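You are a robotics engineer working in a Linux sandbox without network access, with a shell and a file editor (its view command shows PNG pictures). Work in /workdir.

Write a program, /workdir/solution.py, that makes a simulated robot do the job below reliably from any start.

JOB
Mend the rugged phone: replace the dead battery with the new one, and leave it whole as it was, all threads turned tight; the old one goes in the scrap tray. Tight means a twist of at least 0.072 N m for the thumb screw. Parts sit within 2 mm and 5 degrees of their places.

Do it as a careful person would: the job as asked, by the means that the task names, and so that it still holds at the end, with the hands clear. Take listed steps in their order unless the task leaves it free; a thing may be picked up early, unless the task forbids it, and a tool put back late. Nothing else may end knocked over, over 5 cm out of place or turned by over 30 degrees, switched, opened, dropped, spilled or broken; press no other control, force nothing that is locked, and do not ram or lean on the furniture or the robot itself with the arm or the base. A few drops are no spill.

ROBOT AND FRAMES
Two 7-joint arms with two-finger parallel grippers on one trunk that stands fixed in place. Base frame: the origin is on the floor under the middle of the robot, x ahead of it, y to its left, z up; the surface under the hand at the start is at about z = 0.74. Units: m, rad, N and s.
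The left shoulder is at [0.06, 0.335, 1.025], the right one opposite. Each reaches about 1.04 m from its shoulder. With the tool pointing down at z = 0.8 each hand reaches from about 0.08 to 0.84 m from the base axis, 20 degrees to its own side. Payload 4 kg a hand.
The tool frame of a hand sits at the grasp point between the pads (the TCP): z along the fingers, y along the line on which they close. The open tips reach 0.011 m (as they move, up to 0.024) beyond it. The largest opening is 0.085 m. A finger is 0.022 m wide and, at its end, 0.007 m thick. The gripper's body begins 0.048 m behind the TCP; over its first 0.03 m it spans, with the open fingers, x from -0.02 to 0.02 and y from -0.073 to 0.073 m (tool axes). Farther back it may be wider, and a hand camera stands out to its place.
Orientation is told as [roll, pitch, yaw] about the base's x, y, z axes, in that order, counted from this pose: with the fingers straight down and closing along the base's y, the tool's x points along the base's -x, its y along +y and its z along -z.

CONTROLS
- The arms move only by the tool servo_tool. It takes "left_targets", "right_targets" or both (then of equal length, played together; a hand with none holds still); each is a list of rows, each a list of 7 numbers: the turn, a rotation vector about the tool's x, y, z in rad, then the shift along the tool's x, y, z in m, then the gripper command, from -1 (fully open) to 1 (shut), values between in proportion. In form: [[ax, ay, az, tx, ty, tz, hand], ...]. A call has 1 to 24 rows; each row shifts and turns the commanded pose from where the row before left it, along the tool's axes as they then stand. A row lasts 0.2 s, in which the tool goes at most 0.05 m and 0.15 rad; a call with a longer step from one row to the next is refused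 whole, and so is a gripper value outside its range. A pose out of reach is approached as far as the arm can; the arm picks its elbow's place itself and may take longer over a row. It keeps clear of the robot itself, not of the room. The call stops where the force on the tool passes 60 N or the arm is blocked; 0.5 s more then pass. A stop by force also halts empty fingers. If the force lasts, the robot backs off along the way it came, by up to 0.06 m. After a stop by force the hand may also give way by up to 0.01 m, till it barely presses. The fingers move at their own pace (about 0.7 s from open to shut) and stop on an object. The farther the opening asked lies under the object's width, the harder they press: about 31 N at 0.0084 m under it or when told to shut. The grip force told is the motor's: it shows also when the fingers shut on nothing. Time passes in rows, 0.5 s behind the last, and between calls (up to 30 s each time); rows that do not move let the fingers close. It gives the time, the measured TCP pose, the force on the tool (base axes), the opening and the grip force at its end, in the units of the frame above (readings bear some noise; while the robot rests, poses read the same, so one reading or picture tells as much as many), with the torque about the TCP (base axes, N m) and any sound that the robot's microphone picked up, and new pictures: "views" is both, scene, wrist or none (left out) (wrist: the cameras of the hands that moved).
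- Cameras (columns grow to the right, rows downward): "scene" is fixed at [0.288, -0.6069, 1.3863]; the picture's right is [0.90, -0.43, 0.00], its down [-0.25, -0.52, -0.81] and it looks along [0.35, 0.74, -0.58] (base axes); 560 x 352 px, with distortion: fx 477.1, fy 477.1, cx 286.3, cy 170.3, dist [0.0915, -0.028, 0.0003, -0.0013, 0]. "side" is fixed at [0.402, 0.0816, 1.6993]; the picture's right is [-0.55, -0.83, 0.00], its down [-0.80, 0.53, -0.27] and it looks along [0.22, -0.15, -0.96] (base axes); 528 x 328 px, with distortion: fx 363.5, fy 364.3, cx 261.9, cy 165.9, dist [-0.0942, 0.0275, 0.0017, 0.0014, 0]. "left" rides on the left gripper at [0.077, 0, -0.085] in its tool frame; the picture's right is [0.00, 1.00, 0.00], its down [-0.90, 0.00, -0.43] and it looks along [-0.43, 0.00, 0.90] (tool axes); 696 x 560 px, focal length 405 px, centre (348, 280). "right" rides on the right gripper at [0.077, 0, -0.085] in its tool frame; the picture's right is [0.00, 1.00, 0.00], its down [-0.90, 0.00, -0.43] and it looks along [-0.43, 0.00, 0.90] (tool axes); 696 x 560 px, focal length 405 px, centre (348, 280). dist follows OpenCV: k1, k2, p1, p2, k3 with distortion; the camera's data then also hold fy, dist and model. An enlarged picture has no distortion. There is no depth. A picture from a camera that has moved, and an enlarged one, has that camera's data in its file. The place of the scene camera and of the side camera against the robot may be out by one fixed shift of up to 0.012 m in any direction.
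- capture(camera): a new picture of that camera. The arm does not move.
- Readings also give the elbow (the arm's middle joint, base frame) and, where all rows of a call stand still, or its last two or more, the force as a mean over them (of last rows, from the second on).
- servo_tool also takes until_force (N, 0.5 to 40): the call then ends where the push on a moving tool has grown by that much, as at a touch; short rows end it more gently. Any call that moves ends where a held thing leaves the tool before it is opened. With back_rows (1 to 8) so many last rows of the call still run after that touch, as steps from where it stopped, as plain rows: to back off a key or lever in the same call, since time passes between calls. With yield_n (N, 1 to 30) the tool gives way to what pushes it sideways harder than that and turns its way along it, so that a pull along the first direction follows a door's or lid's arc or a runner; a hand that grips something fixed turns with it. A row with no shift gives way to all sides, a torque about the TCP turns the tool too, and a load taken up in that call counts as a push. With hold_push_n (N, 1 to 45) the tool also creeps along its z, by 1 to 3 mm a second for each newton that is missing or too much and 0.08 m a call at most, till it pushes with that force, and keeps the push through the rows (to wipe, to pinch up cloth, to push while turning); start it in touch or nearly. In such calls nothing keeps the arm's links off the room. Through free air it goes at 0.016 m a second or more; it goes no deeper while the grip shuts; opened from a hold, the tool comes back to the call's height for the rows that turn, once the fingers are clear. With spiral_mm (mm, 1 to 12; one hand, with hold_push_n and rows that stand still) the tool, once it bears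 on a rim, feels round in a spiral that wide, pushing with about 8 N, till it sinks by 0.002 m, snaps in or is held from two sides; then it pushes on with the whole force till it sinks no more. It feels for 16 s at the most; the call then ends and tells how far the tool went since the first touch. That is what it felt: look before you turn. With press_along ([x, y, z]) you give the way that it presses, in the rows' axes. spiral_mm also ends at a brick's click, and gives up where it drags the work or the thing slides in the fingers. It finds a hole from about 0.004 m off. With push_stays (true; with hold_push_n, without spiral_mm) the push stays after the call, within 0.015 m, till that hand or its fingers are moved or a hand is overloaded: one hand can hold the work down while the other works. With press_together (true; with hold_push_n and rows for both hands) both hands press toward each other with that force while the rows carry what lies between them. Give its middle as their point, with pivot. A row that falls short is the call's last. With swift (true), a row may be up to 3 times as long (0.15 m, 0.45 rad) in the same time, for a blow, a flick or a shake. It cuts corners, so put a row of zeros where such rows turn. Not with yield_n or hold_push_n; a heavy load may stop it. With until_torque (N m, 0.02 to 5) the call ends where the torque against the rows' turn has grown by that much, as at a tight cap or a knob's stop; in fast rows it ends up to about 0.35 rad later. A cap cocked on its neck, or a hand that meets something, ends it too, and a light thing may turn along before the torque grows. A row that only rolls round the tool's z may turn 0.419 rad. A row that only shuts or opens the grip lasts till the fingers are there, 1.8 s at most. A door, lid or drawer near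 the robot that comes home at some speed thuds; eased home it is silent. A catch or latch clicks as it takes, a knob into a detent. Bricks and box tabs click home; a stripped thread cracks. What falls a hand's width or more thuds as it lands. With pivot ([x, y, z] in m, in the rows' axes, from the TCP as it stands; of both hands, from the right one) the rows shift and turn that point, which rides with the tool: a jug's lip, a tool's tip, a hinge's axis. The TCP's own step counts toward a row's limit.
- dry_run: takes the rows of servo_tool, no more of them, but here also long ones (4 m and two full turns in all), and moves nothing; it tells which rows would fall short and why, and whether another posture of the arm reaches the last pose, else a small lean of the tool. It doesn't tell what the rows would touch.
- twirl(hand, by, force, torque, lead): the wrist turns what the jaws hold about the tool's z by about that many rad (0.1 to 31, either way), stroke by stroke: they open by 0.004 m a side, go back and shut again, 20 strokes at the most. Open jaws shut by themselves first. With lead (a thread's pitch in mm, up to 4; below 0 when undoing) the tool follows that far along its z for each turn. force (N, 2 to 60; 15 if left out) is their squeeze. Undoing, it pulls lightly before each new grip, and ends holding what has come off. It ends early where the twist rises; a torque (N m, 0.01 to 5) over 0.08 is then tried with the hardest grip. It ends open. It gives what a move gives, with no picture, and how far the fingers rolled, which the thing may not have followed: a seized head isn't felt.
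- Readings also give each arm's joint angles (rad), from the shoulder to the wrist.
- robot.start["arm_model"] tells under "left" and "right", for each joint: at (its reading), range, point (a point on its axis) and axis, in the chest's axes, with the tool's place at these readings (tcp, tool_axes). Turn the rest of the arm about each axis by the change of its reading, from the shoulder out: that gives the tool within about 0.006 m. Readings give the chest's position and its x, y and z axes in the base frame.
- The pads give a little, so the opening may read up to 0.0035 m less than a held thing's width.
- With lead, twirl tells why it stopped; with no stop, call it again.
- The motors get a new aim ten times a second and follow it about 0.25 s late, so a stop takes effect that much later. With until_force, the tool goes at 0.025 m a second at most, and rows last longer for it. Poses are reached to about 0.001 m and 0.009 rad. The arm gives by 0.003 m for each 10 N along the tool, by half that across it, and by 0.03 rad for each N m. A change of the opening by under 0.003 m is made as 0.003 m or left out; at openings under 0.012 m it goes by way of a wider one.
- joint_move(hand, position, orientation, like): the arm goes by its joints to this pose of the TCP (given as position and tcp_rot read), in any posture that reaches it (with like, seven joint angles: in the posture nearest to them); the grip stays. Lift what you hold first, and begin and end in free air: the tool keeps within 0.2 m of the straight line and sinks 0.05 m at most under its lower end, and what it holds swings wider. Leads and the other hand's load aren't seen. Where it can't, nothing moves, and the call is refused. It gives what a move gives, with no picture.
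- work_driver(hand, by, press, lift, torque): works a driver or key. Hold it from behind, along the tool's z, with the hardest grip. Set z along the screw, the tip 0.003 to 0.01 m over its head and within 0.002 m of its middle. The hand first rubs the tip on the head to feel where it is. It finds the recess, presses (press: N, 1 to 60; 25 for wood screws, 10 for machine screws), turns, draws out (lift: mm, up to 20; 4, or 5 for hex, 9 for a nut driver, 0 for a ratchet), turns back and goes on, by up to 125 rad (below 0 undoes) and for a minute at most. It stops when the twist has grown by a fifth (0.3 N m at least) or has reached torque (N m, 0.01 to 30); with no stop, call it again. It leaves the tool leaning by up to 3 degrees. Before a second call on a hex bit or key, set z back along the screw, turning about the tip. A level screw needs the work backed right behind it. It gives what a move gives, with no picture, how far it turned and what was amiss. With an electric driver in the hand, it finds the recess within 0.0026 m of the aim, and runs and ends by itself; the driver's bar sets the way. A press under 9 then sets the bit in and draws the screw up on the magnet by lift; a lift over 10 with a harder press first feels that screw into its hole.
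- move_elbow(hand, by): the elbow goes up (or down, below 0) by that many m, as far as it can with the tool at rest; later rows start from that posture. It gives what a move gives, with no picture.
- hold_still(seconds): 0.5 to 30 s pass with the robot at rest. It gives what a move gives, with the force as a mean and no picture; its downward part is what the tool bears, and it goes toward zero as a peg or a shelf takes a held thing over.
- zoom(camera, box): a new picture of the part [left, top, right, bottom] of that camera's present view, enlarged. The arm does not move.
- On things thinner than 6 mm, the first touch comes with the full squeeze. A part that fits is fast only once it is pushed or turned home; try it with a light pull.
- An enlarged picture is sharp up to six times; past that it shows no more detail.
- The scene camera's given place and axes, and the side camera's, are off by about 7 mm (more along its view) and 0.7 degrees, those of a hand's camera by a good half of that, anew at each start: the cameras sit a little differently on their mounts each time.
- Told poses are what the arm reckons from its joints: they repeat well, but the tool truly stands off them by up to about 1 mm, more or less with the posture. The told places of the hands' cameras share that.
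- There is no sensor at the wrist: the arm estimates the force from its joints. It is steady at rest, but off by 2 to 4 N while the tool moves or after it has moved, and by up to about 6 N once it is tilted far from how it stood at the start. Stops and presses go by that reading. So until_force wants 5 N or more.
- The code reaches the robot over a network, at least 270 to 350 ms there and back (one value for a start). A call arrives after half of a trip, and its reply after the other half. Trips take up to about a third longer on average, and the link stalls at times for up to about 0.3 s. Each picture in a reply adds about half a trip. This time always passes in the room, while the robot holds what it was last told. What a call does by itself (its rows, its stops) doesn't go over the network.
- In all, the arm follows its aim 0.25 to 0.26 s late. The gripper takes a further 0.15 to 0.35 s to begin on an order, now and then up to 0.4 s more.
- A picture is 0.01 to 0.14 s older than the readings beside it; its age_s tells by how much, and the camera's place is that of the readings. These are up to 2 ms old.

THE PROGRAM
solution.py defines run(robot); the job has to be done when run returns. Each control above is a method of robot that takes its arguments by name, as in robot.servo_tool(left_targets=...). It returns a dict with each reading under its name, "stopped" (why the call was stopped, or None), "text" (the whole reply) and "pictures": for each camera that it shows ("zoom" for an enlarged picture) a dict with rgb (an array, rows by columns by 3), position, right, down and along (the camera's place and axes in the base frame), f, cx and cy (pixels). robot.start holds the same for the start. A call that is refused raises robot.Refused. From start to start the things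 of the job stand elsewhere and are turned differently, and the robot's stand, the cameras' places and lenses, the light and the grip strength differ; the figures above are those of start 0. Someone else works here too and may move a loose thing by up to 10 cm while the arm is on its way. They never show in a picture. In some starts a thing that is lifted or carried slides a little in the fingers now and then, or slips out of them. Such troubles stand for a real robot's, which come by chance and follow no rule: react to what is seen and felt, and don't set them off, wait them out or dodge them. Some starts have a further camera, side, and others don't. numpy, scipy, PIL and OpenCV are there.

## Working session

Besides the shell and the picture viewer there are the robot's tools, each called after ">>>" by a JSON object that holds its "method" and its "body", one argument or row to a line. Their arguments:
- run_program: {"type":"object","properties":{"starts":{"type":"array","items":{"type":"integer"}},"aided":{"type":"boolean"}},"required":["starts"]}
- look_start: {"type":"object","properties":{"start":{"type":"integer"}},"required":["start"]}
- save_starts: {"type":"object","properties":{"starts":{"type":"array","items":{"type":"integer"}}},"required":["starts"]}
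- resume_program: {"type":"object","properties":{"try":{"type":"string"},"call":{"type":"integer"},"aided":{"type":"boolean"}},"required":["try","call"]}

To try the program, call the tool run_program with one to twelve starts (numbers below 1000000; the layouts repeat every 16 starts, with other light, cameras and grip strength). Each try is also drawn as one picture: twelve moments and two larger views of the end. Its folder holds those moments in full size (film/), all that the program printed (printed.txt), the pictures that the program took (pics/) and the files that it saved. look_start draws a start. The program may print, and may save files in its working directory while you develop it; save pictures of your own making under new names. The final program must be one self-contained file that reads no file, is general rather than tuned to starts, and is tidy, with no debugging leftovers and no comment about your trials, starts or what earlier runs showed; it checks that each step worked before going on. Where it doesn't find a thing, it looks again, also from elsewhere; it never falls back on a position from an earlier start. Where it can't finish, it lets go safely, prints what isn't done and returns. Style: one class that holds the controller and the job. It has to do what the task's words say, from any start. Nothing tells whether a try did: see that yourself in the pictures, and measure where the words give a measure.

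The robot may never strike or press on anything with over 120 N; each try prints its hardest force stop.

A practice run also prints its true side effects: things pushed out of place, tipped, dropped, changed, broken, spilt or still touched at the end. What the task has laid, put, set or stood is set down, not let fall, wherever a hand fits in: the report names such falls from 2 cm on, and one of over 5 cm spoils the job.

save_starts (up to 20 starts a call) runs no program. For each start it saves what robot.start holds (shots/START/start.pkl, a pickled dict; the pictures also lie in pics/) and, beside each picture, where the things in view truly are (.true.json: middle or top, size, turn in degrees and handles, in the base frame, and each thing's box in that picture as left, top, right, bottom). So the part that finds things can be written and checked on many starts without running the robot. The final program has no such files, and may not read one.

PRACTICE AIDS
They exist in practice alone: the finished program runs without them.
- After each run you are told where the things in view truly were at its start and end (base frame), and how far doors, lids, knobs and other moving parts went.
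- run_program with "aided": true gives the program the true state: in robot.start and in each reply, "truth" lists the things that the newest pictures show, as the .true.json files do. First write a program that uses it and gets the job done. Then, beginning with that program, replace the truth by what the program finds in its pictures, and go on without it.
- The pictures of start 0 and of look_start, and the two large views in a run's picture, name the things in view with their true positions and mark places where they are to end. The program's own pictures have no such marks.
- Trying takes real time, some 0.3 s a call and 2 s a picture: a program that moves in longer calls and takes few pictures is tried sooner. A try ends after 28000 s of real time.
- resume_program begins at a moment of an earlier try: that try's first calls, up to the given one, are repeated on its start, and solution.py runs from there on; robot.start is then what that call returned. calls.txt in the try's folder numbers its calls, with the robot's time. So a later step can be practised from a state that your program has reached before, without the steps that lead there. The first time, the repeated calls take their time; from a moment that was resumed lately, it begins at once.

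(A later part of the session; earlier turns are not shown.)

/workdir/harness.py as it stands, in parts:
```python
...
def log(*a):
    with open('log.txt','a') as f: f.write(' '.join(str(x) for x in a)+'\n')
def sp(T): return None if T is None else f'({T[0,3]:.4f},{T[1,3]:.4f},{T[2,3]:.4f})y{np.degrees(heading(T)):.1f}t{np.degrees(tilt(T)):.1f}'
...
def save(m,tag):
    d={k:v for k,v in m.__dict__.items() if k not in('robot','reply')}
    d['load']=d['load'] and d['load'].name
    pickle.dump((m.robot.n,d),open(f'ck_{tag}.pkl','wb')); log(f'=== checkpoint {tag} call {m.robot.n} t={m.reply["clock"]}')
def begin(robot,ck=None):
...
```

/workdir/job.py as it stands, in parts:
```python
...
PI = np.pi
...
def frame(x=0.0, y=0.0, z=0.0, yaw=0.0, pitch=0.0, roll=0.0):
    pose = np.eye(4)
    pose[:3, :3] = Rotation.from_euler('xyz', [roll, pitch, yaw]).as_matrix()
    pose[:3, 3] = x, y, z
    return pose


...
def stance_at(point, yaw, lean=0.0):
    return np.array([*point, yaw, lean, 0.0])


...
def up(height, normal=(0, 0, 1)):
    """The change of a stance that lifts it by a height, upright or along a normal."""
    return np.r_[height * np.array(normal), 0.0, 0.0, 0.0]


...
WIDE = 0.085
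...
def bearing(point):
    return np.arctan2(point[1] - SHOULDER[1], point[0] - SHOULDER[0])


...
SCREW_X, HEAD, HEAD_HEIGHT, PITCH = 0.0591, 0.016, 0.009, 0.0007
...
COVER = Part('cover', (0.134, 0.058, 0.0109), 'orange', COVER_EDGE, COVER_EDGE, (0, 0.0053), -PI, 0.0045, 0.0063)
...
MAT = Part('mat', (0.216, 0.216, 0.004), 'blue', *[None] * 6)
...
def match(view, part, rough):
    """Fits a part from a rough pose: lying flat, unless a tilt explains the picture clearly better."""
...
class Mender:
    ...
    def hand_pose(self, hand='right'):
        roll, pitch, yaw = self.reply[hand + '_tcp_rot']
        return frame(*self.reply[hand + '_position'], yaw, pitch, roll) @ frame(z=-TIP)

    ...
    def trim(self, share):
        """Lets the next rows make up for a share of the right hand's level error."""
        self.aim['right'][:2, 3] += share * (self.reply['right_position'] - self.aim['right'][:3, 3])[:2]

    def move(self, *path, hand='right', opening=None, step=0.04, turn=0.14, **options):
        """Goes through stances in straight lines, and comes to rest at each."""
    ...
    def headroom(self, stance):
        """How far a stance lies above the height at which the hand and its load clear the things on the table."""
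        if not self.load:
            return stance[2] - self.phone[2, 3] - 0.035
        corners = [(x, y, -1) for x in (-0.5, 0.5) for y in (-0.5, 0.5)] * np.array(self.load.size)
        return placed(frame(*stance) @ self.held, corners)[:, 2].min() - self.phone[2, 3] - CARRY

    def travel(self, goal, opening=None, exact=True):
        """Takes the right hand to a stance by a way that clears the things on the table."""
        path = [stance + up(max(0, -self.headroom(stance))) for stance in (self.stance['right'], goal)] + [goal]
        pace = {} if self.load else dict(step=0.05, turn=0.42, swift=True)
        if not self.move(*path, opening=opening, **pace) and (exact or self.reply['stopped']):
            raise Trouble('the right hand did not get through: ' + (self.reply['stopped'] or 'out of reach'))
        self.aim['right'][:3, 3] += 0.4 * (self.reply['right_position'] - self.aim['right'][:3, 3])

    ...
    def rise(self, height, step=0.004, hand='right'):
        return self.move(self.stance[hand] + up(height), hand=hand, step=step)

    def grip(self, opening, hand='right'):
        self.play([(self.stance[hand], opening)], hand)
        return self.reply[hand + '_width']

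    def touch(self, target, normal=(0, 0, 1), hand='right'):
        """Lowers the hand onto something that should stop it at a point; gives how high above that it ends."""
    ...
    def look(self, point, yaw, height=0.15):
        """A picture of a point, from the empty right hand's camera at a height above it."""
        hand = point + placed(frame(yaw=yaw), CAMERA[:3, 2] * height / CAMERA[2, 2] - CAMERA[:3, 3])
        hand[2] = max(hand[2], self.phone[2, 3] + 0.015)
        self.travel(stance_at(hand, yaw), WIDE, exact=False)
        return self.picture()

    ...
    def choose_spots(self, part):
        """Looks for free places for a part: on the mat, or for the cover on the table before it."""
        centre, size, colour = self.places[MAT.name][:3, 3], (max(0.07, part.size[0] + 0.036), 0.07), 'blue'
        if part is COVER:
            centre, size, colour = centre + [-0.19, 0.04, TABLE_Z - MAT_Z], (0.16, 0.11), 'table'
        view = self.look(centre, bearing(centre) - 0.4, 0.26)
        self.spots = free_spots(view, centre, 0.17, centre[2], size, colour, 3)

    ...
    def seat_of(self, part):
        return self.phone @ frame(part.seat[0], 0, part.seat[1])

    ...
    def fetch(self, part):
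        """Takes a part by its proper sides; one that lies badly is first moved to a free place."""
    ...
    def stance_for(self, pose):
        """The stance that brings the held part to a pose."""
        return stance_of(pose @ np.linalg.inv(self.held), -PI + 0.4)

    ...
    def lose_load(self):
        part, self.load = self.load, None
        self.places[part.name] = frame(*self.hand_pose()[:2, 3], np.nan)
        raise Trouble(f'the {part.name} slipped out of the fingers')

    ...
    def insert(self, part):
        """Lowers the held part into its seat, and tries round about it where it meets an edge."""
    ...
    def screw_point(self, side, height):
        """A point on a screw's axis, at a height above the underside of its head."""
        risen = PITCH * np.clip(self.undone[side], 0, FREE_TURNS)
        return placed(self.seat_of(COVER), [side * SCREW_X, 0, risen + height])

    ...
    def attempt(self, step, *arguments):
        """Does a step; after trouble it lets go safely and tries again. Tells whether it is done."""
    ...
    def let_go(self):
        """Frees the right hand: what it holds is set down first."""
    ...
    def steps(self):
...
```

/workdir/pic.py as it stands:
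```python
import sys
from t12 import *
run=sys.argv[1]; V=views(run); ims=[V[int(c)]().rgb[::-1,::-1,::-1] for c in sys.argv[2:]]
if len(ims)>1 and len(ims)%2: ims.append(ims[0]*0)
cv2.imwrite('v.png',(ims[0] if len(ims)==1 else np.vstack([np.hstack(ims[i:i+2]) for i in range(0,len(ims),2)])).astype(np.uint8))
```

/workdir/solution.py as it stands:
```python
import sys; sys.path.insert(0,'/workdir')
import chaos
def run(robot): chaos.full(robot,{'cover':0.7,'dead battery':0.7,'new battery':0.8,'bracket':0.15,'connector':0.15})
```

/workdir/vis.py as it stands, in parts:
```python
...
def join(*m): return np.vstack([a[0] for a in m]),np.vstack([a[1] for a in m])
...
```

```bash
cd /workdir && cp job.py solution.py; cat > drops.py <<'E'
import re,glob,sys,collections
for f in sorted(glob.glob(f'runs/{sys.argv[1]}_start*/log.txt')):
    out=[]
    for l in open(f):
        if l.startswith('DROP'):
            m=re.match(r'DROP (\d+) (.*) f=([\d.]+) (.*)',l); t=eval(m.group(4))
            if len(sys.argv)>2 and not any(k in m.group(2) for k in sys.argv[2:]): out.append(None); continue
            s=f"{m.group(1)} {m.group(2)[:4]} "+(f"{tuple(round(1000*v) for v in t[0][0])}t{t[0][2]}".replace(' ','') if t else '?')
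            if 'cover' in m.group(2): s+=' s'+'/'.join(str(x[2]) for x in t[1:])
            out.append([s,collections.Counter()])
        elif out and out[-1]:
            if l.startswith('!!!') and 'slipped' not in l: out[-1][1]['!'+' '.join(l.split()[-3:])]+=1
            if '>drag' in l: out[-1][1]['drag']+=1
            if re.match(r'\s+take\(.*= False',l): out[-1][1]['miss']+=1
            if l.startswith('####'): out.append(None)
    print(f[9:-8],' | '.join(o[0]+(' '+str(dict(o[1])) if o[1] else '') for o in out if o))
E
python3 drops.py 073
```

```text
start0 215 dead (-63,-6,3)t0 | 234 dead (-137,-14,-23)t0 | 258 new  (-11,-78,-20)t18 | 306 new  (7,-130,-23)t0 | 369 brac (-2,-160,-23)t0 | 389 brac (-7,-13,1)t10 | 449 cove (1,0,-1)t0 s0/0 {'!held the cover.': 1}
start1 99 cove (-18,-4,5)t0 s0/0 | 116 cove (-130,-116,-22)t3 s3/3 | 184 dead (-15,0,-7)t5 | 214 dead (71,-216,-16)t16 | 349 cove (-150,-144,-25)t0 s0/8 | 369 cove (-34,-35,2)t4 s4/4
start10 165 dead (6,188,-23)t0 | 189 new  (-1,-28,3)t0 | 204 new  (-7,-12,-1)t22 | 337 cove (-168,-167,-25)t0 s0/0 | 357 cove (-55,-65,-15)t29 s29/90 {'miss': 18, 'drag': 6, '!not be gripped.': 6}
start13 129 cove (-103,-101,-23)t6 s6/6 | 197 dead (-7,175,-24)t0 | 221 new  (6,-155,-24)t0 | 241 new  (8,-80,-18)t9 | 359 cove (-176,-182,-26)t0 s0/0 | 379 cove (0,-7,2)t8 s9/10
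start195 99 cove (-63,-64,-12)t29 s29/90 | 169 dead (-13,96,-24)t0 | 191 dead (-5,96,-24)t0 | 237 new  (-19,-9,2)t21 {'miss': 6, 'drag': 1, '!not be gripped.': 1} | 315 new  (-1,0,1)t15
start2 132 cove (-170,-180,-24)t0 s0/0 | 201 dead (-13,101,-26)t0 | 223 dead (-2,100,-26)t0 | 287 new  (55,-208,-22)t0 {'miss': 2} | 342 new  (-2,-10,0)t22 | 444 cove (-104,-97,-20)t5 s5/5 {'miss': 1} | 491 cove (-136,-152,-21)t2 s2/2
start4 132 cove (-149,-148,-25)t0 s0/34 | 224 new  (5,-159,-17)t0 | 247 new  (3,-74,-19)t21 | 352 cove (3,-2,5)t0 s0/35 | 367 cove (2,-12,5)t0 s0/28
start5 99 cove (-169,-164,-24)t0 s0/0 | 140 conn (-26,-240,-21)t0 | 169 dead (-12,90,-19)t12 | 235 new  (-15,-14,1)t25 | 262 new  (2,-78,-19)t18 | 365 cove (-19,-14,6)t0 s0/0 | 380 cove (0,8,5)t8 s29/8
start6 99 cove (-62,-62,-13)t31 s31/180 | 191 new  (-8,-16,1)t27 | 214 new  (13,-160,-22)t0
start7 99 cove (-21,-11,5)t0 s0/0 | 116 cove (-172,-163,-25)t0 s0/0 | 184 dead (2,0,-7)t6 | 214 dead (-21,-154,-11)t8 | 286 new  (-22,-209,-15)t2 | 306 new  (-32,-146,-17)t11 | 409 cove (-18,-17,5)t0 s0/0 | 424 cove (-8,-22,5)t0 s0/0
start8 99 cove (-163,-175,-24)t0 s0/0 | 167 dead (5,155,-22)t0 | 202 new  (70,-263,-22)t0 | 222 new  (40,-144,-22)t0 {'miss': 3}
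start9 120 cove (-138,-145,-22)t3 s3/3 | 161 conn (70,-146,-22)t180 | 190 dead (-8,197,-23)t0 | 214 new  (1,-153,-23)t0 {'miss': 2} | 259 new  (-31,-222,-23)t0 | 418 conn (19,-203,-22)t180 {'!into its place.': 1, '!in its place.': 5}
```

```bash
cd /workdir && awk '/^DROP 99 /{f=1} f' runs/073_start6/log.txt | grep -v "match(\|spot(" | head -75 | sed -e 's/the commanded pose[^[]*//' | cut -c1-180 | grep -v ">" | head -40; grep -n "capture" runs/073_start6/log.txt | sed -n 18,26p | tr '\n' ' '
```

```text
DROP 99 cover f=0.32 [([-0.062, -0.062, -0.013], -95.0, 31), ([-0.121, -0.061, -0.009], 16.0, 31), ([-0.012, -0.103, -0.016], -11.0, 180)]
!!! Trouble: the cover slipped out of the fingers.
      [100] r1  t=303.4 p=[0.5565, -0.0766, 0.8101] e=[ 0.   0.  -0.1] r=[0.07, 0.07, 3.108] F=[0.3, -0.1, 1.3] Tz=-0.03 w=0.0779 g=0.0   
      [101] r5  t=305.3 p=[0.556, -0.0762, 0.8222] e=[-0.5  0.4  0. ] r=[0.07, 0.07, 3.108] F=[0.4, -1.3, 1.7] Tz=-0.07 w=0.0779 g=0.0   
      [102] r13  t=309.4 p=[0.4912, -0.0827, 0.9584] e=[-0.9  0.7 -0.5] r=[-0.002, -0.002, 0.075] F=[1.3, 0.5, 1.3] Tz=0.0 w=0.0848 g=0.0   
      [103] capture
    recognise(view, cover, (0.5581,-0.0783,0.7548)y0.1t0.0, 0.2000) = (0.5552,-0.0844,0.7640)y-4.5t29.8 cpu1.6
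      [104] r11  t=315.1 p=[0.5496, -0.0838, 0.8291] e=[-0.3  0.1  0.1] r=[0.0, -0.004, 3.065] F=[0.8, -1.3, -0.1] Tz=0.06 w=0.0848 g=0.1   
      [105] capture
    recognise(view, cover, (0.5552,-0.0844,0.7640)y-4.5t29.8, 0.0500) = (0.5570,-0.0841,0.7619)y-4.3t28.7 cpu2.2
    seek(cover, [ 0.5581 -0.0783     nan]) = (0.5570,-0.0841,0.7619)y-4.3t28.7
    find(cover) = (0.5570,-0.0841,0.7619)y-4.3t28.7
=== checkpoint 4 call 105 t=315.1
#### STEP 5 take off the bracket 315.1
      [106] r11  t=321.6 p=[0.5931, -0.2185, 0.9194] e=[-0.4 -0.5  0.5] r=[-0.003, -0.003, -0.22] F=[0.2, -0.3, 0.1] Tz=-0.06 w=0.0848 g=0.0   
      [107] capture
    free_spots(view, [ 0.6395 -0.2282  0.7439], 0.1700, 0.7439, [0.0700, 0.0700], blu) = [[ 0.6395 -0.2522  0.7439], [ 0.5795 -0.2502  0.7439], [ 0.6995 -0.2522  0.7439]] cpu0.3
      [108] l0 {'hand': 'left', 'position': [0.5622089642875943, 0.02309378568184341, 0.8709264714413727], 'orientation': [0.0, 1.0471975511965976, 2.251235546973874], 'like': [0.3
      [109] l3  t=331.3 p=[0.5622, 0.0235, 0.8027] e=[ 0.1  0.5 -0.2] r=[0.0, 1.049, 2.246] F=[-1.1, -4.1, 0.3] Tz=0.82 w=0.0 g=23.1 elb=[0.3899, 0.2451, 1.271] j7=-0.003  
      [110] l12 {'until_force': 6} t=334.1 p=[0.5621, 0.0235, 0.7912] e=[-0.   0.5  9.3] r=[0.0, 1.049, 2.246] F=[-0.2, -4.6, 2.5] Tz=0.9 w=0.0 g=19.2 elb=[0.3971, 0.2391, 1.2599] 
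    touch([0.5753 0.0069 0.7789]) = 0.0003
      [111] l5 {'hold_push_n': 30, 'push_stays': True} t=336.0 p=[0.5623, 0.0233, 0.7907] e=[ 0.1  0.2 -0.5] r=[-0.01, 1.075, 2.234] F=[-11.0, 3.1, 28.3] Tz=0.86 w=0.0 g=18.7 elb=[
      [112] r14  t=341.4 p=[0.6069, -0.0151, 0.8338] e=[ 0.  -0.8 -0.1] r=[-0.004, 0.007, 1.569] F=[-0.2, -0.1, 0.2] Tz=0.04 w=0.0848 g=0.1   
      [113] capture
    measure(bracket, (0.6069,-0.0197,0.7689)y0.1t0.0) = (0.6062,-0.0191,0.7689)y-0.0t0.0
    find(bracket) = (0.6062,-0.0191,0.7689)y-0.0t0.0
      [114] r4  t=344.3 p=[0.606, -0.0189, 0.7994] e=[-0.2  0.1 -0.3] r=[-0.007, 0.004, 1.571] F=[0.9, -0.3, 0.3] Tz=0.09 w=0.0211 g=0.0   
      [115] r12 {'until_force': 6} t=347.3 p=[0.6064, -0.02, 0.7878] e=[ 0.2 -1.   9.1] r=[-0.007, 0.004, 1.571] F=[-0.7, -1.0, 2.2] Tz=0.07 w=0.0211 g=0.2  row 10 (right hand): FO
    touch([ 0.6062 -0.0191  0.7637], [ 0. -0.  1.]) = 0.0002
      [116] r2  t=348.5 p=[0.6068, -0.0196, 0.7882] e=[ 0.6 -0.5 -0.5] r=[-0.007, 0.004, 1.571] F=[-0.6, -2.2, 0.3] Tz=-0.04 w=0.0211 g=0.1   
      [117] r1  t=350.9 p=[0.6061, -0.0198, 0.7886] e=[-0.1 -0.7 -0.1] r=[-0.009, 0.004, 1.571] F=[-1.5, -0.9, 0.8] Tz=-0.12 w=0.0119 g=25.8   
      [118] capture
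    load_offset() = -0.0001
      [119] r6  t=353.5 p=[0.6074, -0.0194, 0.7968] e=[ 1.2 -0.3  0.1] r=[-0.005, 0.004, 1.569] F=[0.0, -2.1, 1.2] Tz=-0.04 w=0.0119 g=25.2   ['heard: pop']
    take(bracket, (0.6062,-0.0191,0.7689)y-0.0t0.0, -4.7124, 0) = True
      [120] r11  t=356.6 p=[0.6394, -0.2534, 0.8027] e=[-0.1 -0.4  0.6] r=[-0.005, 0.004, 1.569] F=[0.6, -1.5, 0.6] Tz=-0.05 w=0.0119 g=25.5   
      [121] r2  t=357.8 p=[0.6399, -0.2536, 0.7831] e=[ 0.4 -0.7  0.5] r=[-0.005, 0.004, 1.569] F=[0.6, -1.7, 0.8] Tz=0.11 w=0.0119 g=25.5   
      [122] r13 {'until_force': 6} t=361.0 p=[0.6401, -0.253, 0.7684] e=[ 0.6 -0.1  8.8] r=[-0.005, 0.004, 1.569] F=[0.5, 0.5, 2.1] Tz=0.05 w=0.0119 g=25.2  row 12 (right hand): FO
    touch([ 0.6395 -0.2529  0.7446]) = -0.0002
      [123] r1  t=362.5 p=[0.6398, -0.2534, 0.7683] e=[ 0.3 -0.5 -0.1] r=[-0.005, 0.004, 1.569] F=[0.5, 0.1, 1.0] Tz=0.09 w=0.0201 g=0.0   
220:      [99] capture 233:      [103] capture 237:      [105] capture 249:      [107] capture 264:      [113] capture 275:      [118] capture 290:      [126] capture 298:      [128] capture 305:      [130] capture 
```

```bash
cd /workdir && python3 pic.py 073_start6 103 105 && cp v.png v2.png && grep "^DROP" runs/073_start10/log.txt runs/073_start195/log.txt runs/073_start4/log.txt | grep cover | cut -c1-220; awk '/#### STEP 11/{f=1} f' runs/073_start6/log.txt | grep -v "match(\|spot(\|recognise\|measure\|find(" | sed -e 's/the commanded pose[^[]*//' | cut -c1-180 | sed -n 8,30p
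```

```text
runs/073_start10/log.txt:DROP 337 cover f=0.00 [([-0.168, -0.167, -0.025], -92.0, 0), ([-0.227, -0.164, -0.019], 26.0, 0), ([-0.11, -0.169, -0.019], 25.0, 0)]
runs/073_start10/log.txt:DROP 357 cover f=0.68 [([-0.055, -0.065, -0.015], -93.0, 29), ([-0.113, -0.066, -0.01], 19.0, 29), ([0.015, -0.182, -0.018], 109.0, 90)]
runs/073_start195/log.txt:DROP 99 cover f=0.38 [([-0.063, -0.064, -0.012], -94.0, 29), ([-0.122, -0.063, -0.007], 17.0, 29), ([-0.063, -0.11, -0.015], 178.0, 90)]
runs/073_start4/log.txt:DROP 132 cover f=0.86 [([-0.149, -0.148, -0.025], -92.0, 0), ([-0.208, -0.146, -0.019], 28.0, 0), ([-0.09, -0.146, -0.014], 20.0, 34)]
runs/073_start4/log.txt:DROP 352 cover f=1.00 [([0.003, -0.002, 0.005], -85.0, 0), ([-0.056, -0.007, 0.011], 34.0, 0), ([0.064, 0.005, 0.015], 42.0, 35)]
runs/073_start4/log.txt:DROP 367 cover f=0.00 [([0.002, -0.012, 0.005], -78.0, 0), ([-0.055, -0.026, 0.011], 41.0, 0), ([0.061, 0.002, 0.015], 58.0, 28)]
  >choose_spots(cover)
      [289] r13  t=679.1 p=[0.403, -0.1866, 0.9144] e=[ 0.6 -0.3 -0.5] r=[0.003, 0.002, -0.038] F=[0.7, 0.6, 0.8] Tz=-0.09 w=0.0848 g=0.0   
      [290] capture
    free_spots(view, [ 0.4495 -0.1882  0.7399], 0.1700, 0.7399, [0.1600, 0.1100], tab) = [[ 0.4455 -0.1882  0.7399], [ 0.4255 -0.2822  0.7399], [ 0.4055 -0.0942  0.7399]] cpu0.3
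  >shift(cover)
      [291] r11  t=683.6 p=[0.5509, -0.0861, 0.8248] e=[-0.1 -0.1 -0.1] r=[-0.002, -0.005, 3.075] F=[0.0, -1.0, -0.1] Tz=-0.01 w=0.0848 g=0.1   
      [292] capture
  >take(cover, (0.5565,-0.0863,0.7600)y-3.9t29.7, -3.1416, 0)
      [293] r7  t=688.8 p=[0.5561, -0.0982, 0.8094] e=[ 0.4 -0.1  0.3] r=[-0.518, -0.002, 3.074] F=[0.3, 0.8, -0.4] Tz=0.09 w=0.0673 g=0.1   
      [294] r7 {'until_force': 8} t=691.1 p=[0.556, -0.0975, 0.7808] e=[0.3 0.5 0.2] r=[-0.518, -0.002, 3.074] F=[-0.4, -0.6, 1.0] Tz=0.03 w=0.0667 g=0.1   
      [295] r15 {'until_force': 6} t=692.9 p=[0.5551, -0.0959, 0.7779] e=[ -1.4 -11.2  20.7] r=[-0.518, -0.002, 3.074] F=[-1.7, -0.3, 2.6] Tz=0.02 w=0.0667 g=0.0  row 5 (right hand
      [296] r14 {'until_force': 6} t=694.5 p=[0.5551, -0.0956, 0.7778] e=[ -1.5 -10.8  20.6] r=[-0.513, -0.001, 3.072] F=[-0.9, -0.1, 2.2] Tz=-0.09 w=0.0667 g=0.2  row 4 (right han
    touch([ 0.557  -0.0773  0.7442], [-0.0313 -0.4947  0.8685]) = 0.0142
      [297] r5  t=696.4 p=[0.5556, -0.0957, 0.7899] e=[-0.3  0.6  0.5] r=[-0.522, 0.0, 3.081] F=[-1.6, -0.2, -0.1] Tz=-0.2 w=0.0673 g=0.0   
    take(cover, (0.5565,-0.0863,0.7600)y-3.9t29.7, -3.1416, 0) = False
      [298] r7  t=698.9 p=[0.5508, -0.0858, 0.8249] e=[-0.2  0.2 -0.1] r=[-0.002, 0.002, 3.074] F=[0.0, -1.2, 0.6] Tz=0.03 w=0.0851 g=0.0   
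      [299] capture
  >take(cover, (0.5563,-0.0862,0.7598)y-3.8t29.7, -3.1416, 0.0080)
      [300] r7  t=703.9 p=[0.5479, -0.0973, 0.8087] e=[ 0.3  0.1 -0.4] r=[-0.52, -0.004, 3.08] F=[1.0, -0.1, 0.2] Tz=0.2 w=0.0673 g=0.1   
      [301] r7 {'until_force': 8} t=706.2 p=[0.5474, -0.0969, 0.7804] e=[-0.3  0.5 -0.1] r=[-0.52, -0.004, 3.08] F=[0.1, 0.3, 0.7] Tz=0.11 w=0.0673 g=0.2   
      [302] r15 {'until_force': 6} t=708.2 p=[0.5475, -0.0956, 0.7778] e=[ -1.  -11.5  20.7] r=[-0.515, 0.0, 3.079] F=[1.0, 1.1, 1.6] Tz=0.08 w=0.0667 g=0.1  row 5 (right hand): FO
      [303] r14 {'until_force': 6} t=709.8 p=[0.5473, -0.0951, 0.7778] e=[ -1.2 -11.   20.7] r=[-0.515, 0.0, 3.079] F=[-0.4, 1.0, 2.5] Tz=0.04 w=0.0667 g=0.1  row 4 (right hand): F
    touch([ 0.5489 -0.0767  0.7441], [-0.0304 -0.4942  0.8688]) = 0.0144
```

View /workdir/v.png

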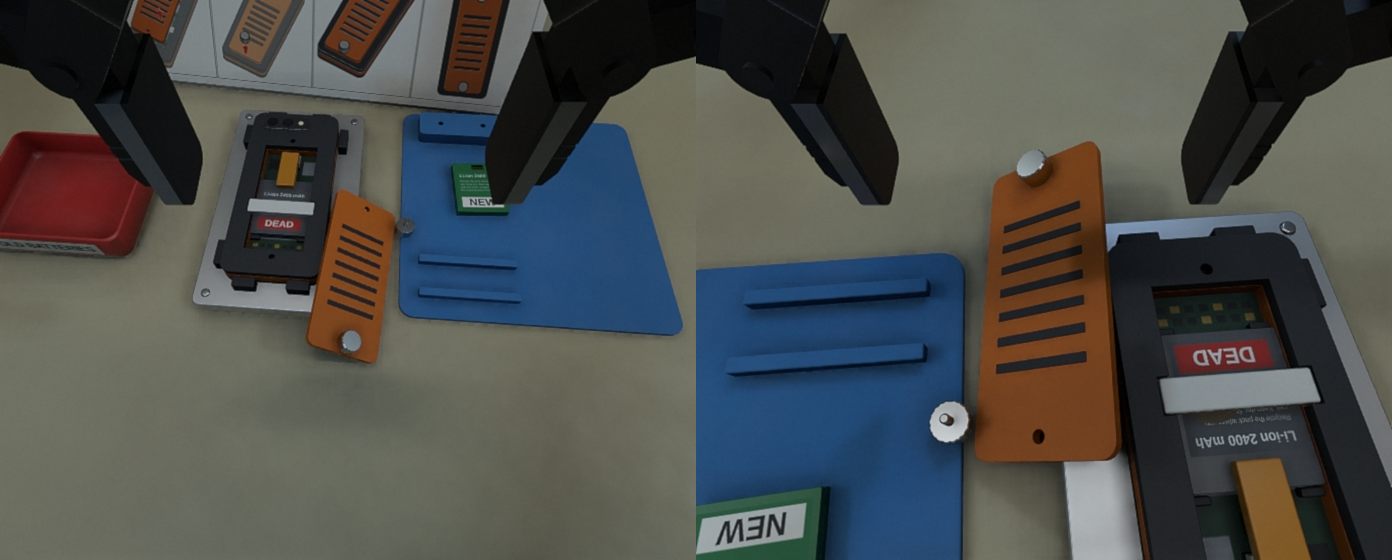

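```bash
cd /workdir && cat > solution.py <<'E'
import sys; sys.path.insert(0,'/workdir')
import harness, builtins
from harness import *
def run(robot):
    rng=np.random.default_rng(int(abs(robot.start['right_position'][0]*1e4+robot.start['left_position'][1]*1e7)))
    m=begin(robot)
    job.print=lambda *a:log('!!!',*a)
    for st in m.steps()[:4]: m.attempt(*st[1:])
    save(m,'3')
    m.choose_spots(COVER)
    out=[]
    for i in range(10):
        if not m.attempt(lambda: m.load or m.fetch(COVER)) or not m.load: out.append('NOGRIP'); break
        try:
            dx=rng.uniform(-0.16,-0.02); dy=rng.uniform(-0.014,0.014)
            s=m.stance_for(m.seat_of(COVER)@frame(dx,dy))
            s[3:]+=[rng.normal(0,0.04),rng.normal(0,0.04),rng.normal(0,0.08)]
            m.travel(s+up(-m.headroom(s)))
            m.load=None; m.grip(min(WIDE,m.reply['right_width']+0.012)); m.load=COVER
            m.lose_load()
        except Trouble: m.let_go()
        m.attempt(m.find,COVER)
        t=[(x['centre'],x['tilt']) for x in m.robot.tr if 'cover' in x['name'] or 'screw' in x['name']]
        ok=len(t)==3 and all(np.linalg.norm(np.array(c)-t[0][0])<0.066 and abs(tl-t[0][1])<45 for c,tl in t[1:])
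        out.append(f"{m.robot.n}:{1000*dx:.0f},{1000*dy:.0f}:t"+'/'.join(str(tl) for c,tl in t)+('' if ok else ' OUT'))
        if not ok: break
    print(' '.join(out))
    m.attempt(m.clear_hands)
E
```

```text
(no output)
```

>>> {"method": "run_program", "body": {
  "starts": [1,3,5,6,8,9,0,16],
  "aided": true
}}

```text
start 1: the program ran to its end; ended at 389 s after 141 calls; force stops 0; side effects: none; picture: runs/074_start1/film.png
truly, at the start (base frame, m): new battery middle [0.627, -0.194, 0.747], turned -125.0 degrees; back cover middle [0.619, -0.02, 0.769], turned -90.0 degrees; thumb screw middle [0.56, -0.02, 0.775], turned -90.0 degrees; thumb screw middle [0.678, -0.02, 0.775], turned -90.0 degrees; fix scrap top [0.618, 0.17, 0.744], turned -90.0 degrees; scrap tray middle [0.618, 0.17, 0.755], turned -90.0 degrees; rugged phone middle [0.628, -0.02, 0.762], turned -90.0 degrees; leaflet middle [0.846, -0.051, 0.873], turned -84.0 degrees
truly, at the end (base frame, m): new battery middle [0.627, -0.194, 0.747], turned -125.0 degrees; back cover middle [0.512, -0.016, 0.76], turned -89.0 degrees; battery connector middle [0.647, -0.02, 0.765], turned -90.0 degrees; battery bracket middle [0.607, -0.02, 0.767], turned -90.0 degrees; thumb screw middle [0.446, -0.017, 0.749], turned 119.0 degrees; thumb screw middle [0.566, -0.015, 0.783], turned 24.0 degrees; dead battery middle [0.611, -0.02, 0.76], turned -90.0 degrees; fix scrap top [0.618, 0.17, 0.744], turned -90.0 degrees; rugged phone middle [0.628, -0.02, 0.762], turned -90.0 degrees; scrap tray middle [0.618, 0.17, 0.755], turned -90.0 degrees
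102:-45,1:t5/5/5 140:-105,4:t17/98/17 OUT

start 3: the program ran to its end; ended at 378 s after 141 calls; force stops 0; side effects: none; picture: runs/074_start3/film.png
truly, at the start (base frame, m): new battery middle [0.663, -0.331, 0.747], turned -57.0 degrees; back cover middle [0.619, -0.12, 0.769], turned -90.0 degrees; thumb screw middle [0.56, -0.12, 0.775], turned -90.0 degrees; thumb screw middle [0.678, -0.12, 0.775], turned -90.0 degrees; fix scrap top [0.618, 0.07, 0.744], turned -90.0 degrees; scrap tray middle [0.618, 0.07, 0.755], turned -90.0 degrees; rugged phone middle [0.628, -0.12, 0.762], turned -90.0 degrees; leaflet middle [0.87, 0.005, 0.873], turned -90.0 degrees
truly, at the end (base frame, m): new battery middle [0.663, -0.331, 0.747], turned -57.0 degrees; back cover middle [0.514, -0.108, 0.76], turned -92.0 degrees; battery connector middle [0.646, -0.119, 0.765], turned -90.0 degrees; battery bracket middle [0.606, -0.119, 0.767], turned -90.0 degrees; thumb screw middle [0.447, -0.099, 0.749], turned 93.0 degrees; thumb screw middle [0.569, -0.111, 0.783], turned 29.0 degrees; dead battery middle [0.61, -0.119, 0.76], turned -90.0 degrees; fix scrap top [0.618, 0.07, 0.744], turned -90.0 degrees; rugged phone middle [0.627, -0.119, 0.762], turned -90.0 degrees; scrap tray middle [0.618, 0.07, 0.755], turned -90.0 degrees
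102:-49,13:t5/5/5 140:-104,11:t17/97/17 OUT

start 5: the program ran to its end; ended at 640 s after 287 calls; force stops 0; side effects: none; picture: runs/074_start5/film.png
truly, at the start (base frame, m): new battery middle [0.652, -0.176, 0.747], turned -78.0 degrees; back cover middle [0.619, -0.02, 0.769], turned -90.0 degrees; thumb screw middle [0.56, -0.02, 0.775], turned -90.0 degrees; thumb screw middle [0.678, -0.02, 0.775], turned -90.0 degrees; fix scrap top [0.618, 0.17, 0.744], turned -90.0 degrees; scrap tray middle [0.618, 0.17, 0.755], turned -90.0 degrees; rugged phone middle [0.628, -0.02, 0.762], turned -90.0 degrees
truly, at the end (base frame, m): new battery middle [0.652, -0.176, 0.747], turned -78.0 degrees; back cover middle [0.532, -0.031, 0.764], turned -90.0 degrees; battery connector middle [0.647, -0.019, 0.765], turned -90.0 degrees; battery bracket middle [0.607, -0.02, 0.767], turned -90.0 degrees; thumb screw middle [0.474, -0.031, 0.748], turned 20.0 degrees; thumb screw middle [0.484, -0.036, 0.761], turned 149.0 degrees; dead battery middle [0.611, -0.02, 0.76], turned -90.0 degrees; fix scrap top [0.618, 0.17, 0.744], turned -90.0 degrees; rugged phone middle [0.628, -0.02, 0.762], turned -90.0 degrees; scrap tray middle [0.618, 0.17, 0.755], turned -90.0 degrees
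102:-46,-9:t4/4/4 138:-31,-3:t4/4/4 174:-61,-1:t5/5/5 210:-37,-10:t4/4/4 246:-59,-3:t5/5/5 286:-79,-12:t22/31/158 OUT

start 6: the program ran to its end; ended at 315 s after 105 calls; force stops 0; side effects: none; picture: runs/074_start6/film.png
truly, at the start (base frame, m): new battery middle [0.654, -0.189, 0.747], turned -86.0 degrees; back cover middle [0.619, -0.02, 0.769], turned -90.0 degrees; thumb screw middle [0.56, -0.02, 0.775], turned -90.0 degrees; thumb screw middle [0.678, -0.02, 0.775], turned -90.0 degrees; fix scrap top [0.618, 0.17, 0.744], turned -90.0 degrees; rugged phone middle [0.628, -0.02, 0.762], turned -90.0 degrees; scrap tray middle [0.618, 0.17, 0.755], turned -90.0 degrees; leaflet middle [0.862, -0.032, 0.873], turned -94.0 degrees
truly, at the end (base frame, m): new battery middle [0.654, -0.189, 0.747], turned -86.0 degrees; back cover middle [0.511, -0.02, 0.76], turned -90.0 degrees; battery connector middle [0.646, -0.02, 0.765], turned -90.0 degrees; battery bracket middle [0.606, -0.02, 0.767], turned -90.0 degrees; thumb screw middle [0.444, -0.022, 0.749], turned 122.0 degrees; thumb screw middle [0.565, -0.019, 0.783], turned 26.0 degrees; dead battery middle [0.61, -0.02, 0.76], turned -90.0 degrees; fix scrap top [0.618, 0.17, 0.744], turned -90.0 degrees; rugged phone middle [0.627, -0.02, 0.762], turned -90.0 degrees; scrap tray middle [0.618, 0.17, 0.755], turned -90.0 degrees
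104:-108,-1:t17/97/17 OUT

start 8: the program ran to its end; ended at 394 s after 142 calls; force stops 0; side effects: none; picture: runs/074_start8/film.png
truly, at the start (base frame, m): new battery middle [0.589, -0.229, 0.753], turned -102.0 degrees; back cover middle [0.619, -0.07, 0.769], turned -90.0 degrees; thumb screw middle [0.56, -0.07, 0.775], turned -90.0 degrees; thumb screw middle [0.678, -0.07, 0.775], turned -90.0 degrees; fix scrap top [0.618, 0.12, 0.744], turned -90.0 degrees; rugged phone middle [0.628, -0.07, 0.762], turned -90.0 degrees; scrap tray middle [0.618, 0.12, 0.755], turned -90.0 degrees
truly, at the end (base frame, m): new battery middle [0.589, -0.229, 0.753], turned -102.0 degrees; back cover middle [0.489, -0.067, 0.757], turned -89.0 degrees; battery connector middle [0.646, -0.069, 0.765], turned -90.0 degrees; battery bracket middle [0.606, -0.07, 0.767], turned -90.0 degrees; thumb screw middle [0.43, -0.069, 0.749], turned 24.0 degrees; thumb screw middle [0.44, -0.17, 0.748], turned -120.0 degrees; dead battery middle [0.61, -0.07, 0.76], turned -90.0 degrees; fix scrap top [0.618, 0.12, 0.744], turned -90.0 degrees; rugged phone middle [0.627, -0.069, 0.762], turned -90.0 degrees; scrap tray middle [0.618, 0.12, 0.755], turned -90.0 degrees
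104:-155,-10:t3/3/21 141:-131,1:t13/13/90 OUT

start 9: the program ran to its end; ended at 672 s after 276 calls; force stops 0; side effects: none; picture: runs/074_start9/film.png
truly, at the start (base frame, m): new battery middle [0.627, -0.174, 0.747], turned -84.0 degrees; back cover middle [0.619, 0.03, 0.769], turned -90.0 degrees; thumb screw middle [0.56, 0.03, 0.775], turned -90.0 degrees; thumb screw middle [0.678, 0.03, 0.775], turned -90.0 degrees; fix scrap top [0.618, 0.22, 0.744], turned -90.0 degrees; scrap tray middle [0.618, 0.22, 0.755], turned -90.0 degrees; rugged phone middle [0.628, 0.03, 0.762], turned -90.0 degrees
truly, at the end (base frame, m): new battery middle [0.627, -0.174, 0.747], turned -84.0 degrees; back cover middle [0.529, 0.039, 0.763], turned -90.0 degrees; battery connector middle [0.647, 0.029, 0.765], turned -90.0 degrees; battery bracket middle [0.607, 0.029, 0.767], turned -90.0 degrees; thumb screw middle [0.471, 0.039, 0.748], turned 17.0 degrees; thumb screw middle [0.505, 0.035, 0.77], turned 149.0 degrees; dead battery middle [0.611, 0.029, 0.76], turned -90.0 degrees; fix scrap top [0.618, 0.22, 0.744], turned -90.0 degrees; rugged phone middle [0.628, 0.029, 0.762], turned -90.0 degrees; scrap tray middle [0.618, 0.22, 0.755], turned -90.0 degrees
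124:-55,7:t5/5/5 182:-118,12:t0/0/0 197:-55,-12:t5/5/5 235:-118,6:t17/38/17 275:-82,7:t21/30/159 OUT

start 0: the program ran to its end; ended at 389 s after 135 calls; force stops 0; side effects: none; picture: runs/074_start0/film.png
truly, at the start (base frame, m): new battery middle [0.683, -0.166, 0.747], turned -86.0 degrees; back cover middle [0.669, -0.02, 0.769], turned -90.0 degrees; thumb screw middle [0.61, -0.02, 0.775], turned -90.0 degrees; thumb screw middle [0.728, -0.02, 0.775], turned -90.0 degrees; fix scrap top [0.516, -0.033, 0.744], turned -90.0 degrees; scrap tray middle [0.516, -0.033, 0.755], turned -90.0 degrees; rugged phone middle [0.678, -0.02, 0.762], turned -90.0 degrees
truly, at the end (base frame, m): new battery middle [0.683, -0.166, 0.747], turned -86.0 degrees; back cover middle [0.554, -0.027, 0.765], turned -85.0 degrees; battery connector middle [0.697, -0.021, 0.765], turned -90.0 degrees; battery bracket middle [0.657, -0.021, 0.767], turned -90.0 degrees; thumb screw middle [0.495, -0.033, 0.753], turned 38.0 degrees; thumb screw middle [0.583, -0.022, 0.788], turned 138.0 degrees; dead battery middle [0.662, -0.021, 0.76], turned -90.0 degrees; fix scrap top [0.516, -0.033, 0.744], turned -90.0 degrees; scrap tray middle [0.516, -0.033, 0.755], turned -90.0 degrees; rugged phone middle [0.678, -0.021, 0.762], turned -90.0 degrees
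134:-113,-7:t17/19/107 OUT

start 16: the program ran to its end; ended at 388 s after 135 calls; force stops 0; side effects: none; picture: runs/074_start16/film.png
truly, at the start (base frame, m): new battery middle [0.683, -0.166, 0.747], turned -86.0 degrees; back cover middle [0.669, -0.02, 0.769], turned -90.0 degrees; thumb screw middle [0.61, -0.02, 0.775], turned -90.0 degrees; thumb screw middle [0.728, -0.02, 0.775], turned -90.0 degrees; fix scrap top [0.516, -0.033, 0.744], turned -90.0 degrees; scrap tray middle [0.516, -0.033, 0.755], turned -90.0 degrees; rugged phone middle [0.678, -0.02, 0.762], turned -90.0 degrees
truly, at the end (base frame, m): new battery middle [0.683, -0.166, 0.747], turned -86.0 degrees; back cover middle [0.553, -0.011, 0.765], turned -83.0 degrees; battery connector middle [0.696, -0.019, 0.765], turned -90.0 degrees; battery bracket middle [0.656, -0.019, 0.767], turned -90.0 degrees; thumb screw middle [0.495, -0.018, 0.753], turned 30.0 degrees; thumb screw middle [0.539, -0.021, 0.776], turned -130.0 degrees; dead battery middle [0.66, -0.019, 0.76], turned -90.0 degrees; fix scrap top [0.516, -0.033, 0.744], turned -90.0 degrees; scrap tray middle [0.516, -0.033, 0.755], turned -90.0 degrees; rugged phone middle [0.677, -0.019, 0.762], turned -90.0 degrees
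134:-109,9:t17/17/163 OUT
```

```bash
cd /workdir && cat > solution.py <<'E'
import sys; sys.path.insert(0,'/workdir')
import harness, builtins
from harness import *
def run(robot):
    m=begin(robot)
    job.print=lambda *a:log('!!!',*a)
    st=m.steps()
    for s in (st[0],st[1]): m.attempt(*s[1:])
    mat=m.places[MAT.name]
    c=mat[:3,3]+[0.085,0.05,0.01]
    for h,yaw in ((0.26,bearing(c)-0.4),(0.15,0.0),(0.15,-0.5)): m.look(c,yaw,h)
    print('mat',sp(mat),'phone',sp(m.phone),'pics',m.robot.n)
    m.attempt(*st[3][1:])
    save(m,'3')
    out=[]
    for i in range(10):
        s=stance_at(m.screw_point(-1,0.0012),-PI/2)
        m.travel(s+up(0.014),0.028); m.move(s,step=0.004,until_force=8)
        w=m.grip(0.008)
        if abs(w-HEAD)>0.003: out.append('MISS'); break
        m.rise(0.018,0.002)
        m.move(s+up(0.018)+np.r_[0.03,-0.18,0,0,0,0]); m.robot.capture(camera='right')
        m.move(s+up(0.018)); r=m.robot.capture(camera='right')
        if m.reply['right_width']<0.012: out.append('LOST'); break
        t=[x for x in m.robot.tr if 'screw' in x['name']][0]
        d=(np.array(t['centre'])-m.hand_pose()[:3,3])*1000
        m.move(s+up(0.012),step=0.004); m.trim(0.6)
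        g=m.touch(s[:3])
        out.append(f"{d.round().astype(int).tolist()}t{t['tilt']}g{1000*g:.1f}".replace(' ',''))
        m.grip(0.028); m.rise(0.012)
    print(' '.join(out))
    m.attempt(m.clear_hands)
E
```

```text
(no output)
```

>>> {"method": "run_program", "body": {
  "starts": [143,170,159,206,189,196],
  "aided": true
}}

```text
start 143: the program ran to its end; ended at 408 s after 186 calls; force stops 0; side effects: none; picture: runs/075_start143/film.png
truly, at the start (base frame, m): new battery middle [0.664, -0.176, 0.747], turned -92.0 degrees; back cover middle [0.669, 0.03, 0.769], turned -90.0 degrees; thumb screw middle [0.61, 0.03, 0.775], turned -90.0 degrees; thumb screw middle [0.728, 0.03, 0.775], turned -90.0 degrees; fix scrap top [0.668, 0.22, 0.744], turned -90.0 degrees; scrap tray middle [0.668, 0.22, 0.755], turned -90.0 degrees; rugged phone middle [0.678, 0.03, 0.762], turned -90.0 degrees
truly, at the end (base frame, m): new battery middle [0.664, -0.176, 0.747], turned -92.0 degrees; back cover middle [0.669, 0.03, 0.769], turned -90.0 degrees; thumb screw middle [0.61, 0.029, 0.778], turned 15.0 degrees; thumb screw middle [0.728, 0.03, 0.775], turned -90.0 degrees; fix scrap top [0.668, 0.22, 0.744], turned -90.0 degrees; rugged phone middle [0.678, 0.03, 0.762], turned -90.0 degrees; scrap tray middle [0.668, 0.22, 0.755], turned -90.0 degrees
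mat (0.6901,-0.1794,0.7435)y-90.0t0.0 phone (0.6687,0.0297,0.7690)y-0.1t0.0 pics 37
[1,-1,0]t0g-0.2 [1,0,0]t2g0.4 [0,0,-1]t1g-0.0 [1,0,-1]t2g0.5 [0,0,-2]t1g1.4 [0,0,-1]t2g0.8 [0,1,-1]t1g-0.2 [1,0,-2]t1g1.7 [1,0,-1]t2g0.4 [0,-1,-1]t2g0.7

start 170: the program ran to its end; ended at 294 s after 132 calls; force stops 0; side effects: none; picture: runs/075_start170/film.png
truly, at the start (base frame, m): new battery middle [0.635, -0.201, 0.747], turned -87.0 degrees; back cover middle [0.619, -0.02, 0.769], turned -90.0 degrees; thumb screw middle [0.56, -0.02, 0.775], turned -90.0 degrees; thumb screw middle [0.678, -0.02, 0.775], turned -90.0 degrees; fix scrap top [0.618, 0.17, 0.744], turned -90.0 degrees; scrap tray middle [0.618, 0.17, 0.755], turned -90.0 degrees; rugged phone middle [0.628, -0.02, 0.762], turned -90.0 degrees; leaflet middle [0.858, 0.052, 0.873], turned -91.0 degrees
truly, at the end (base frame, m): new battery middle [0.635, -0.201, 0.747], turned -87.0 degrees; back cover middle [0.615, -0.018, 0.78], turned -91.0 degrees; thumb screw middle [0.557, -0.015, 0.792], turned -59.0 degrees; thumb screw middle [0.674, -0.018, 0.782], turned -91.0 degrees; fix scrap top [0.618, 0.17, 0.744], turned -90.0 degrees; rugged phone middle [0.624, -0.019, 0.772], turned -91.0 degrees; scrap tray middle [0.618, 0.17, 0.755], turned -90.0 degrees
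mat (0.6360,-0.2242,0.7438)y-90.0t0.0 phone (0.6191,-0.0196,0.7693)y0.1t0.0 pics 37
[0,0,0]t1g-0.1 [0,-1,-1]t1g0.3 [-1,0,-1]t1g-0.2 [0,-1,-1]t1g0.1 [0,-1,-1]t1g0.2 LOST

start 159: the program ran to its end; ended at 406 s after 185 calls; force stops 0; side effects: none; picture: runs/075_start159/film.png
truly, at the start (base frame, m): new battery middle [0.664, -0.176, 0.747], turned -92.0 degrees; back cover middle [0.669, 0.03, 0.769], turned -90.0 degrees; thumb screw middle [0.61, 0.03, 0.775], turned -90.0 degrees; thumb screw middle [0.728, 0.03, 0.775], turned -90.0 degrees; fix scrap top [0.668, 0.22, 0.744], turned -90.0 degrees; scrap tray middle [0.668, 0.22, 0.755], turned -90.0 degrees; rugged phone middle [0.678, 0.03, 0.762], turned -90.0 degrees
truly, at the end (base frame, m): new battery middle [0.664, -0.176, 0.747], turned -92.0 degrees; back cover middle [0.669, 0.03, 0.769], turned -90.0 degrees; thumb screw middle [0.61, 0.03, 0.778], turned 15.0 degrees; thumb screw middle [0.728, 0.03, 0.775], turned -90.0 degrees; fix scrap top [0.668, 0.22, 0.744], turned -90.0 degrees; rugged phone middle [0.678, 0.03, 0.762], turned -90.0 degrees; scrap tray middle [0.668, 0.22, 0.755], turned -90.0 degrees
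mat (0.6905,-0.1791,0.7441)y-90.0t0.0 phone (0.6689,0.0303,0.7696)y0.1t0.0 pics 37
[1,-1,-2]t0g0.3 [0,0,-1]t0g-0.1 [0,-1,-2]t2g0.5 [0,0,-2]t1g0.4 [0,0,-2]t1g0.2 [1,-1,-1]t0g0.1 [0,0,-3]t0g2.5 [0,0,0]t0g-0.4 [0,-1,-2]t1g0.4 [0,-1,-1]t1g0.2

start 206: the program ran to its end; ended at 407 s after 186 calls; force stops 0; side effects: none; picture: runs/075_start206/film.png
truly, at the start (base frame, m): new battery middle [0.674, -0.215, 0.747], turned -109.0 degrees; back cover middle [0.619, -0.02, 0.769], turned -90.0 degrees; thumb screw middle [0.56, -0.02, 0.775], turned -90.0 degrees; thumb screw middle [0.678, -0.02, 0.775], turned -90.0 degrees; fix scrap top [0.618, 0.17, 0.744], turned -90.0 degrees; scrap tray middle [0.618, 0.17, 0.755], turned -90.0 degrees; rugged phone middle [0.628, -0.02, 0.762], turned -90.0 degrees; leaflet middle [0.849, 0.052, 0.873], turned -87.0 degrees
truly, at the end (base frame, m): new battery middle [0.674, -0.215, 0.747], turned -109.0 degrees; back cover middle [0.619, -0.02, 0.769], turned -90.0 degrees; thumb screw middle [0.56, -0.02, 0.778], turned 48.0 degrees; thumb screw middle [0.678, -0.02, 0.775], turned -90.0 degrees; fix scrap top [0.618, 0.17, 0.744], turned -90.0 degrees; rugged phone middle [0.628, -0.02, 0.762], turned -90.0 degrees; scrap tray middle [0.618, 0.17, 0.755], turned -90.0 degrees
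mat (0.6484,-0.2341,0.7448)y-90.0t0.0 phone (0.6193,-0.0208,0.7703)y-0.0t0.0 pics 37
[0,2,-2]t0g-0.5 [0,2,-2]t0g0.7 [0,1,-2]t1g-0.2 [0,1,-2]t0g0.1 [0,1,-2]t1g0.1 [0,1,-3]t0g0.4 [0,1,-2]t0g0.2 [0,0,-2]t0g0.1 [0,0,-2]t0g0.4 [-1,1,-2]t0g0.3

start 189: the program ran to its end; ended at 412 s after 186 calls; force stops 0; side effects: none; picture: runs/075_start189/film.png
truly, at the start (base frame, m): new battery middle [0.677, -0.19, 0.747], turned -76.0 degrees; back cover middle [0.669, -0.02, 0.769], turned -90.0 degrees; thumb screw middle [0.61, -0.02, 0.775], turned -90.0 degrees; thumb screw middle [0.728, -0.02, 0.775], turned -90.0 degrees; fix scrap top [0.668, 0.17, 0.744], turned -90.0 degrees; scrap tray middle [0.668, 0.17, 0.755], turned -90.0 degrees; rugged phone middle [0.678, -0.02, 0.762], turned -90.0 degrees
truly, at the end (base frame, m): new battery middle [0.677, -0.19, 0.747], turned -76.0 degrees; back cover middle [0.669, -0.019, 0.769], turned -90.0 degrees; thumb screw middle [0.61, -0.019, 0.778], turned 15.0 degrees; thumb screw middle [0.728, -0.019, 0.775], turned -90.0 degrees; fix scrap top [0.668, 0.17, 0.744], turned -90.0 degrees; rugged phone middle [0.678, -0.019, 0.762], turned -90.0 degrees; scrap tray middle [0.668, 0.17, 0.755], turned -90.0 degrees
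mat (0.6890,-0.2323,0.7447)y-90.0t0.0 phone (0.6703,-0.0196,0.7702)y-0.1t0.0 pics 37
[-1,-1,-3]t0g0.5 [-1,-2,-2]t0g-0.6 [-1,-1,-4]t1g1.8 [-1,0,-2]t0g0.3 [-1,0,-2]t1g0.1 [-1,0,-4]t0g1.4 [-1,0,-2]t1g0.6 [-1,-1,-2]t1g0.0 [-1,-1,-2]t1g-0.1 [0,0,-2]t1g0.2

start 196: the program ran to its end; ended at 232 s after 92 calls; force stops 0; side effects: none; picture: runs/075_start196/film.png
truly, at the start (base frame, m): new battery middle [0.747, -0.286, 0.747], turned -65.0 degrees; back cover middle [0.719, -0.07, 0.769], turned -90.0 degrees; thumb screw middle [0.66, -0.07, 0.775], turned -90.0 degrees; thumb screw middle [0.778, -0.07, 0.775], turned -90.0 degrees; fix scrap top [0.718, 0.12, 0.744], turned -90.0 degrees; scrap tray middle [0.718, 0.12, 0.755], turned -90.0 degrees; rugged phone middle [0.728, -0.07, 0.762], turned -90.0 degrees
truly, at the end (base frame, m): new battery middle [0.747, -0.286, 0.747], turned -65.0 degrees; back cover middle [0.718, -0.07, 0.769], turned -90.0 degrees; thumb screw middle [0.661, -0.082, 0.783], turned 0.0 degrees; thumb screw middle [0.777, -0.07, 0.775], turned -90.0 degrees; fix scrap top [0.718, 0.12, 0.744], turned -90.0 degrees; rugged phone middle [0.727, -0.07, 0.762], turned -90.0 degrees
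mat (0.7360,-0.2759,0.7443)y-90.0t0.0 phone (0.7188,-0.0698,0.7698)y-0.0t0.0 pics 37
[0,0,-2]t0g-0.1 [0,1,-3]t1g8.0 MISS
```

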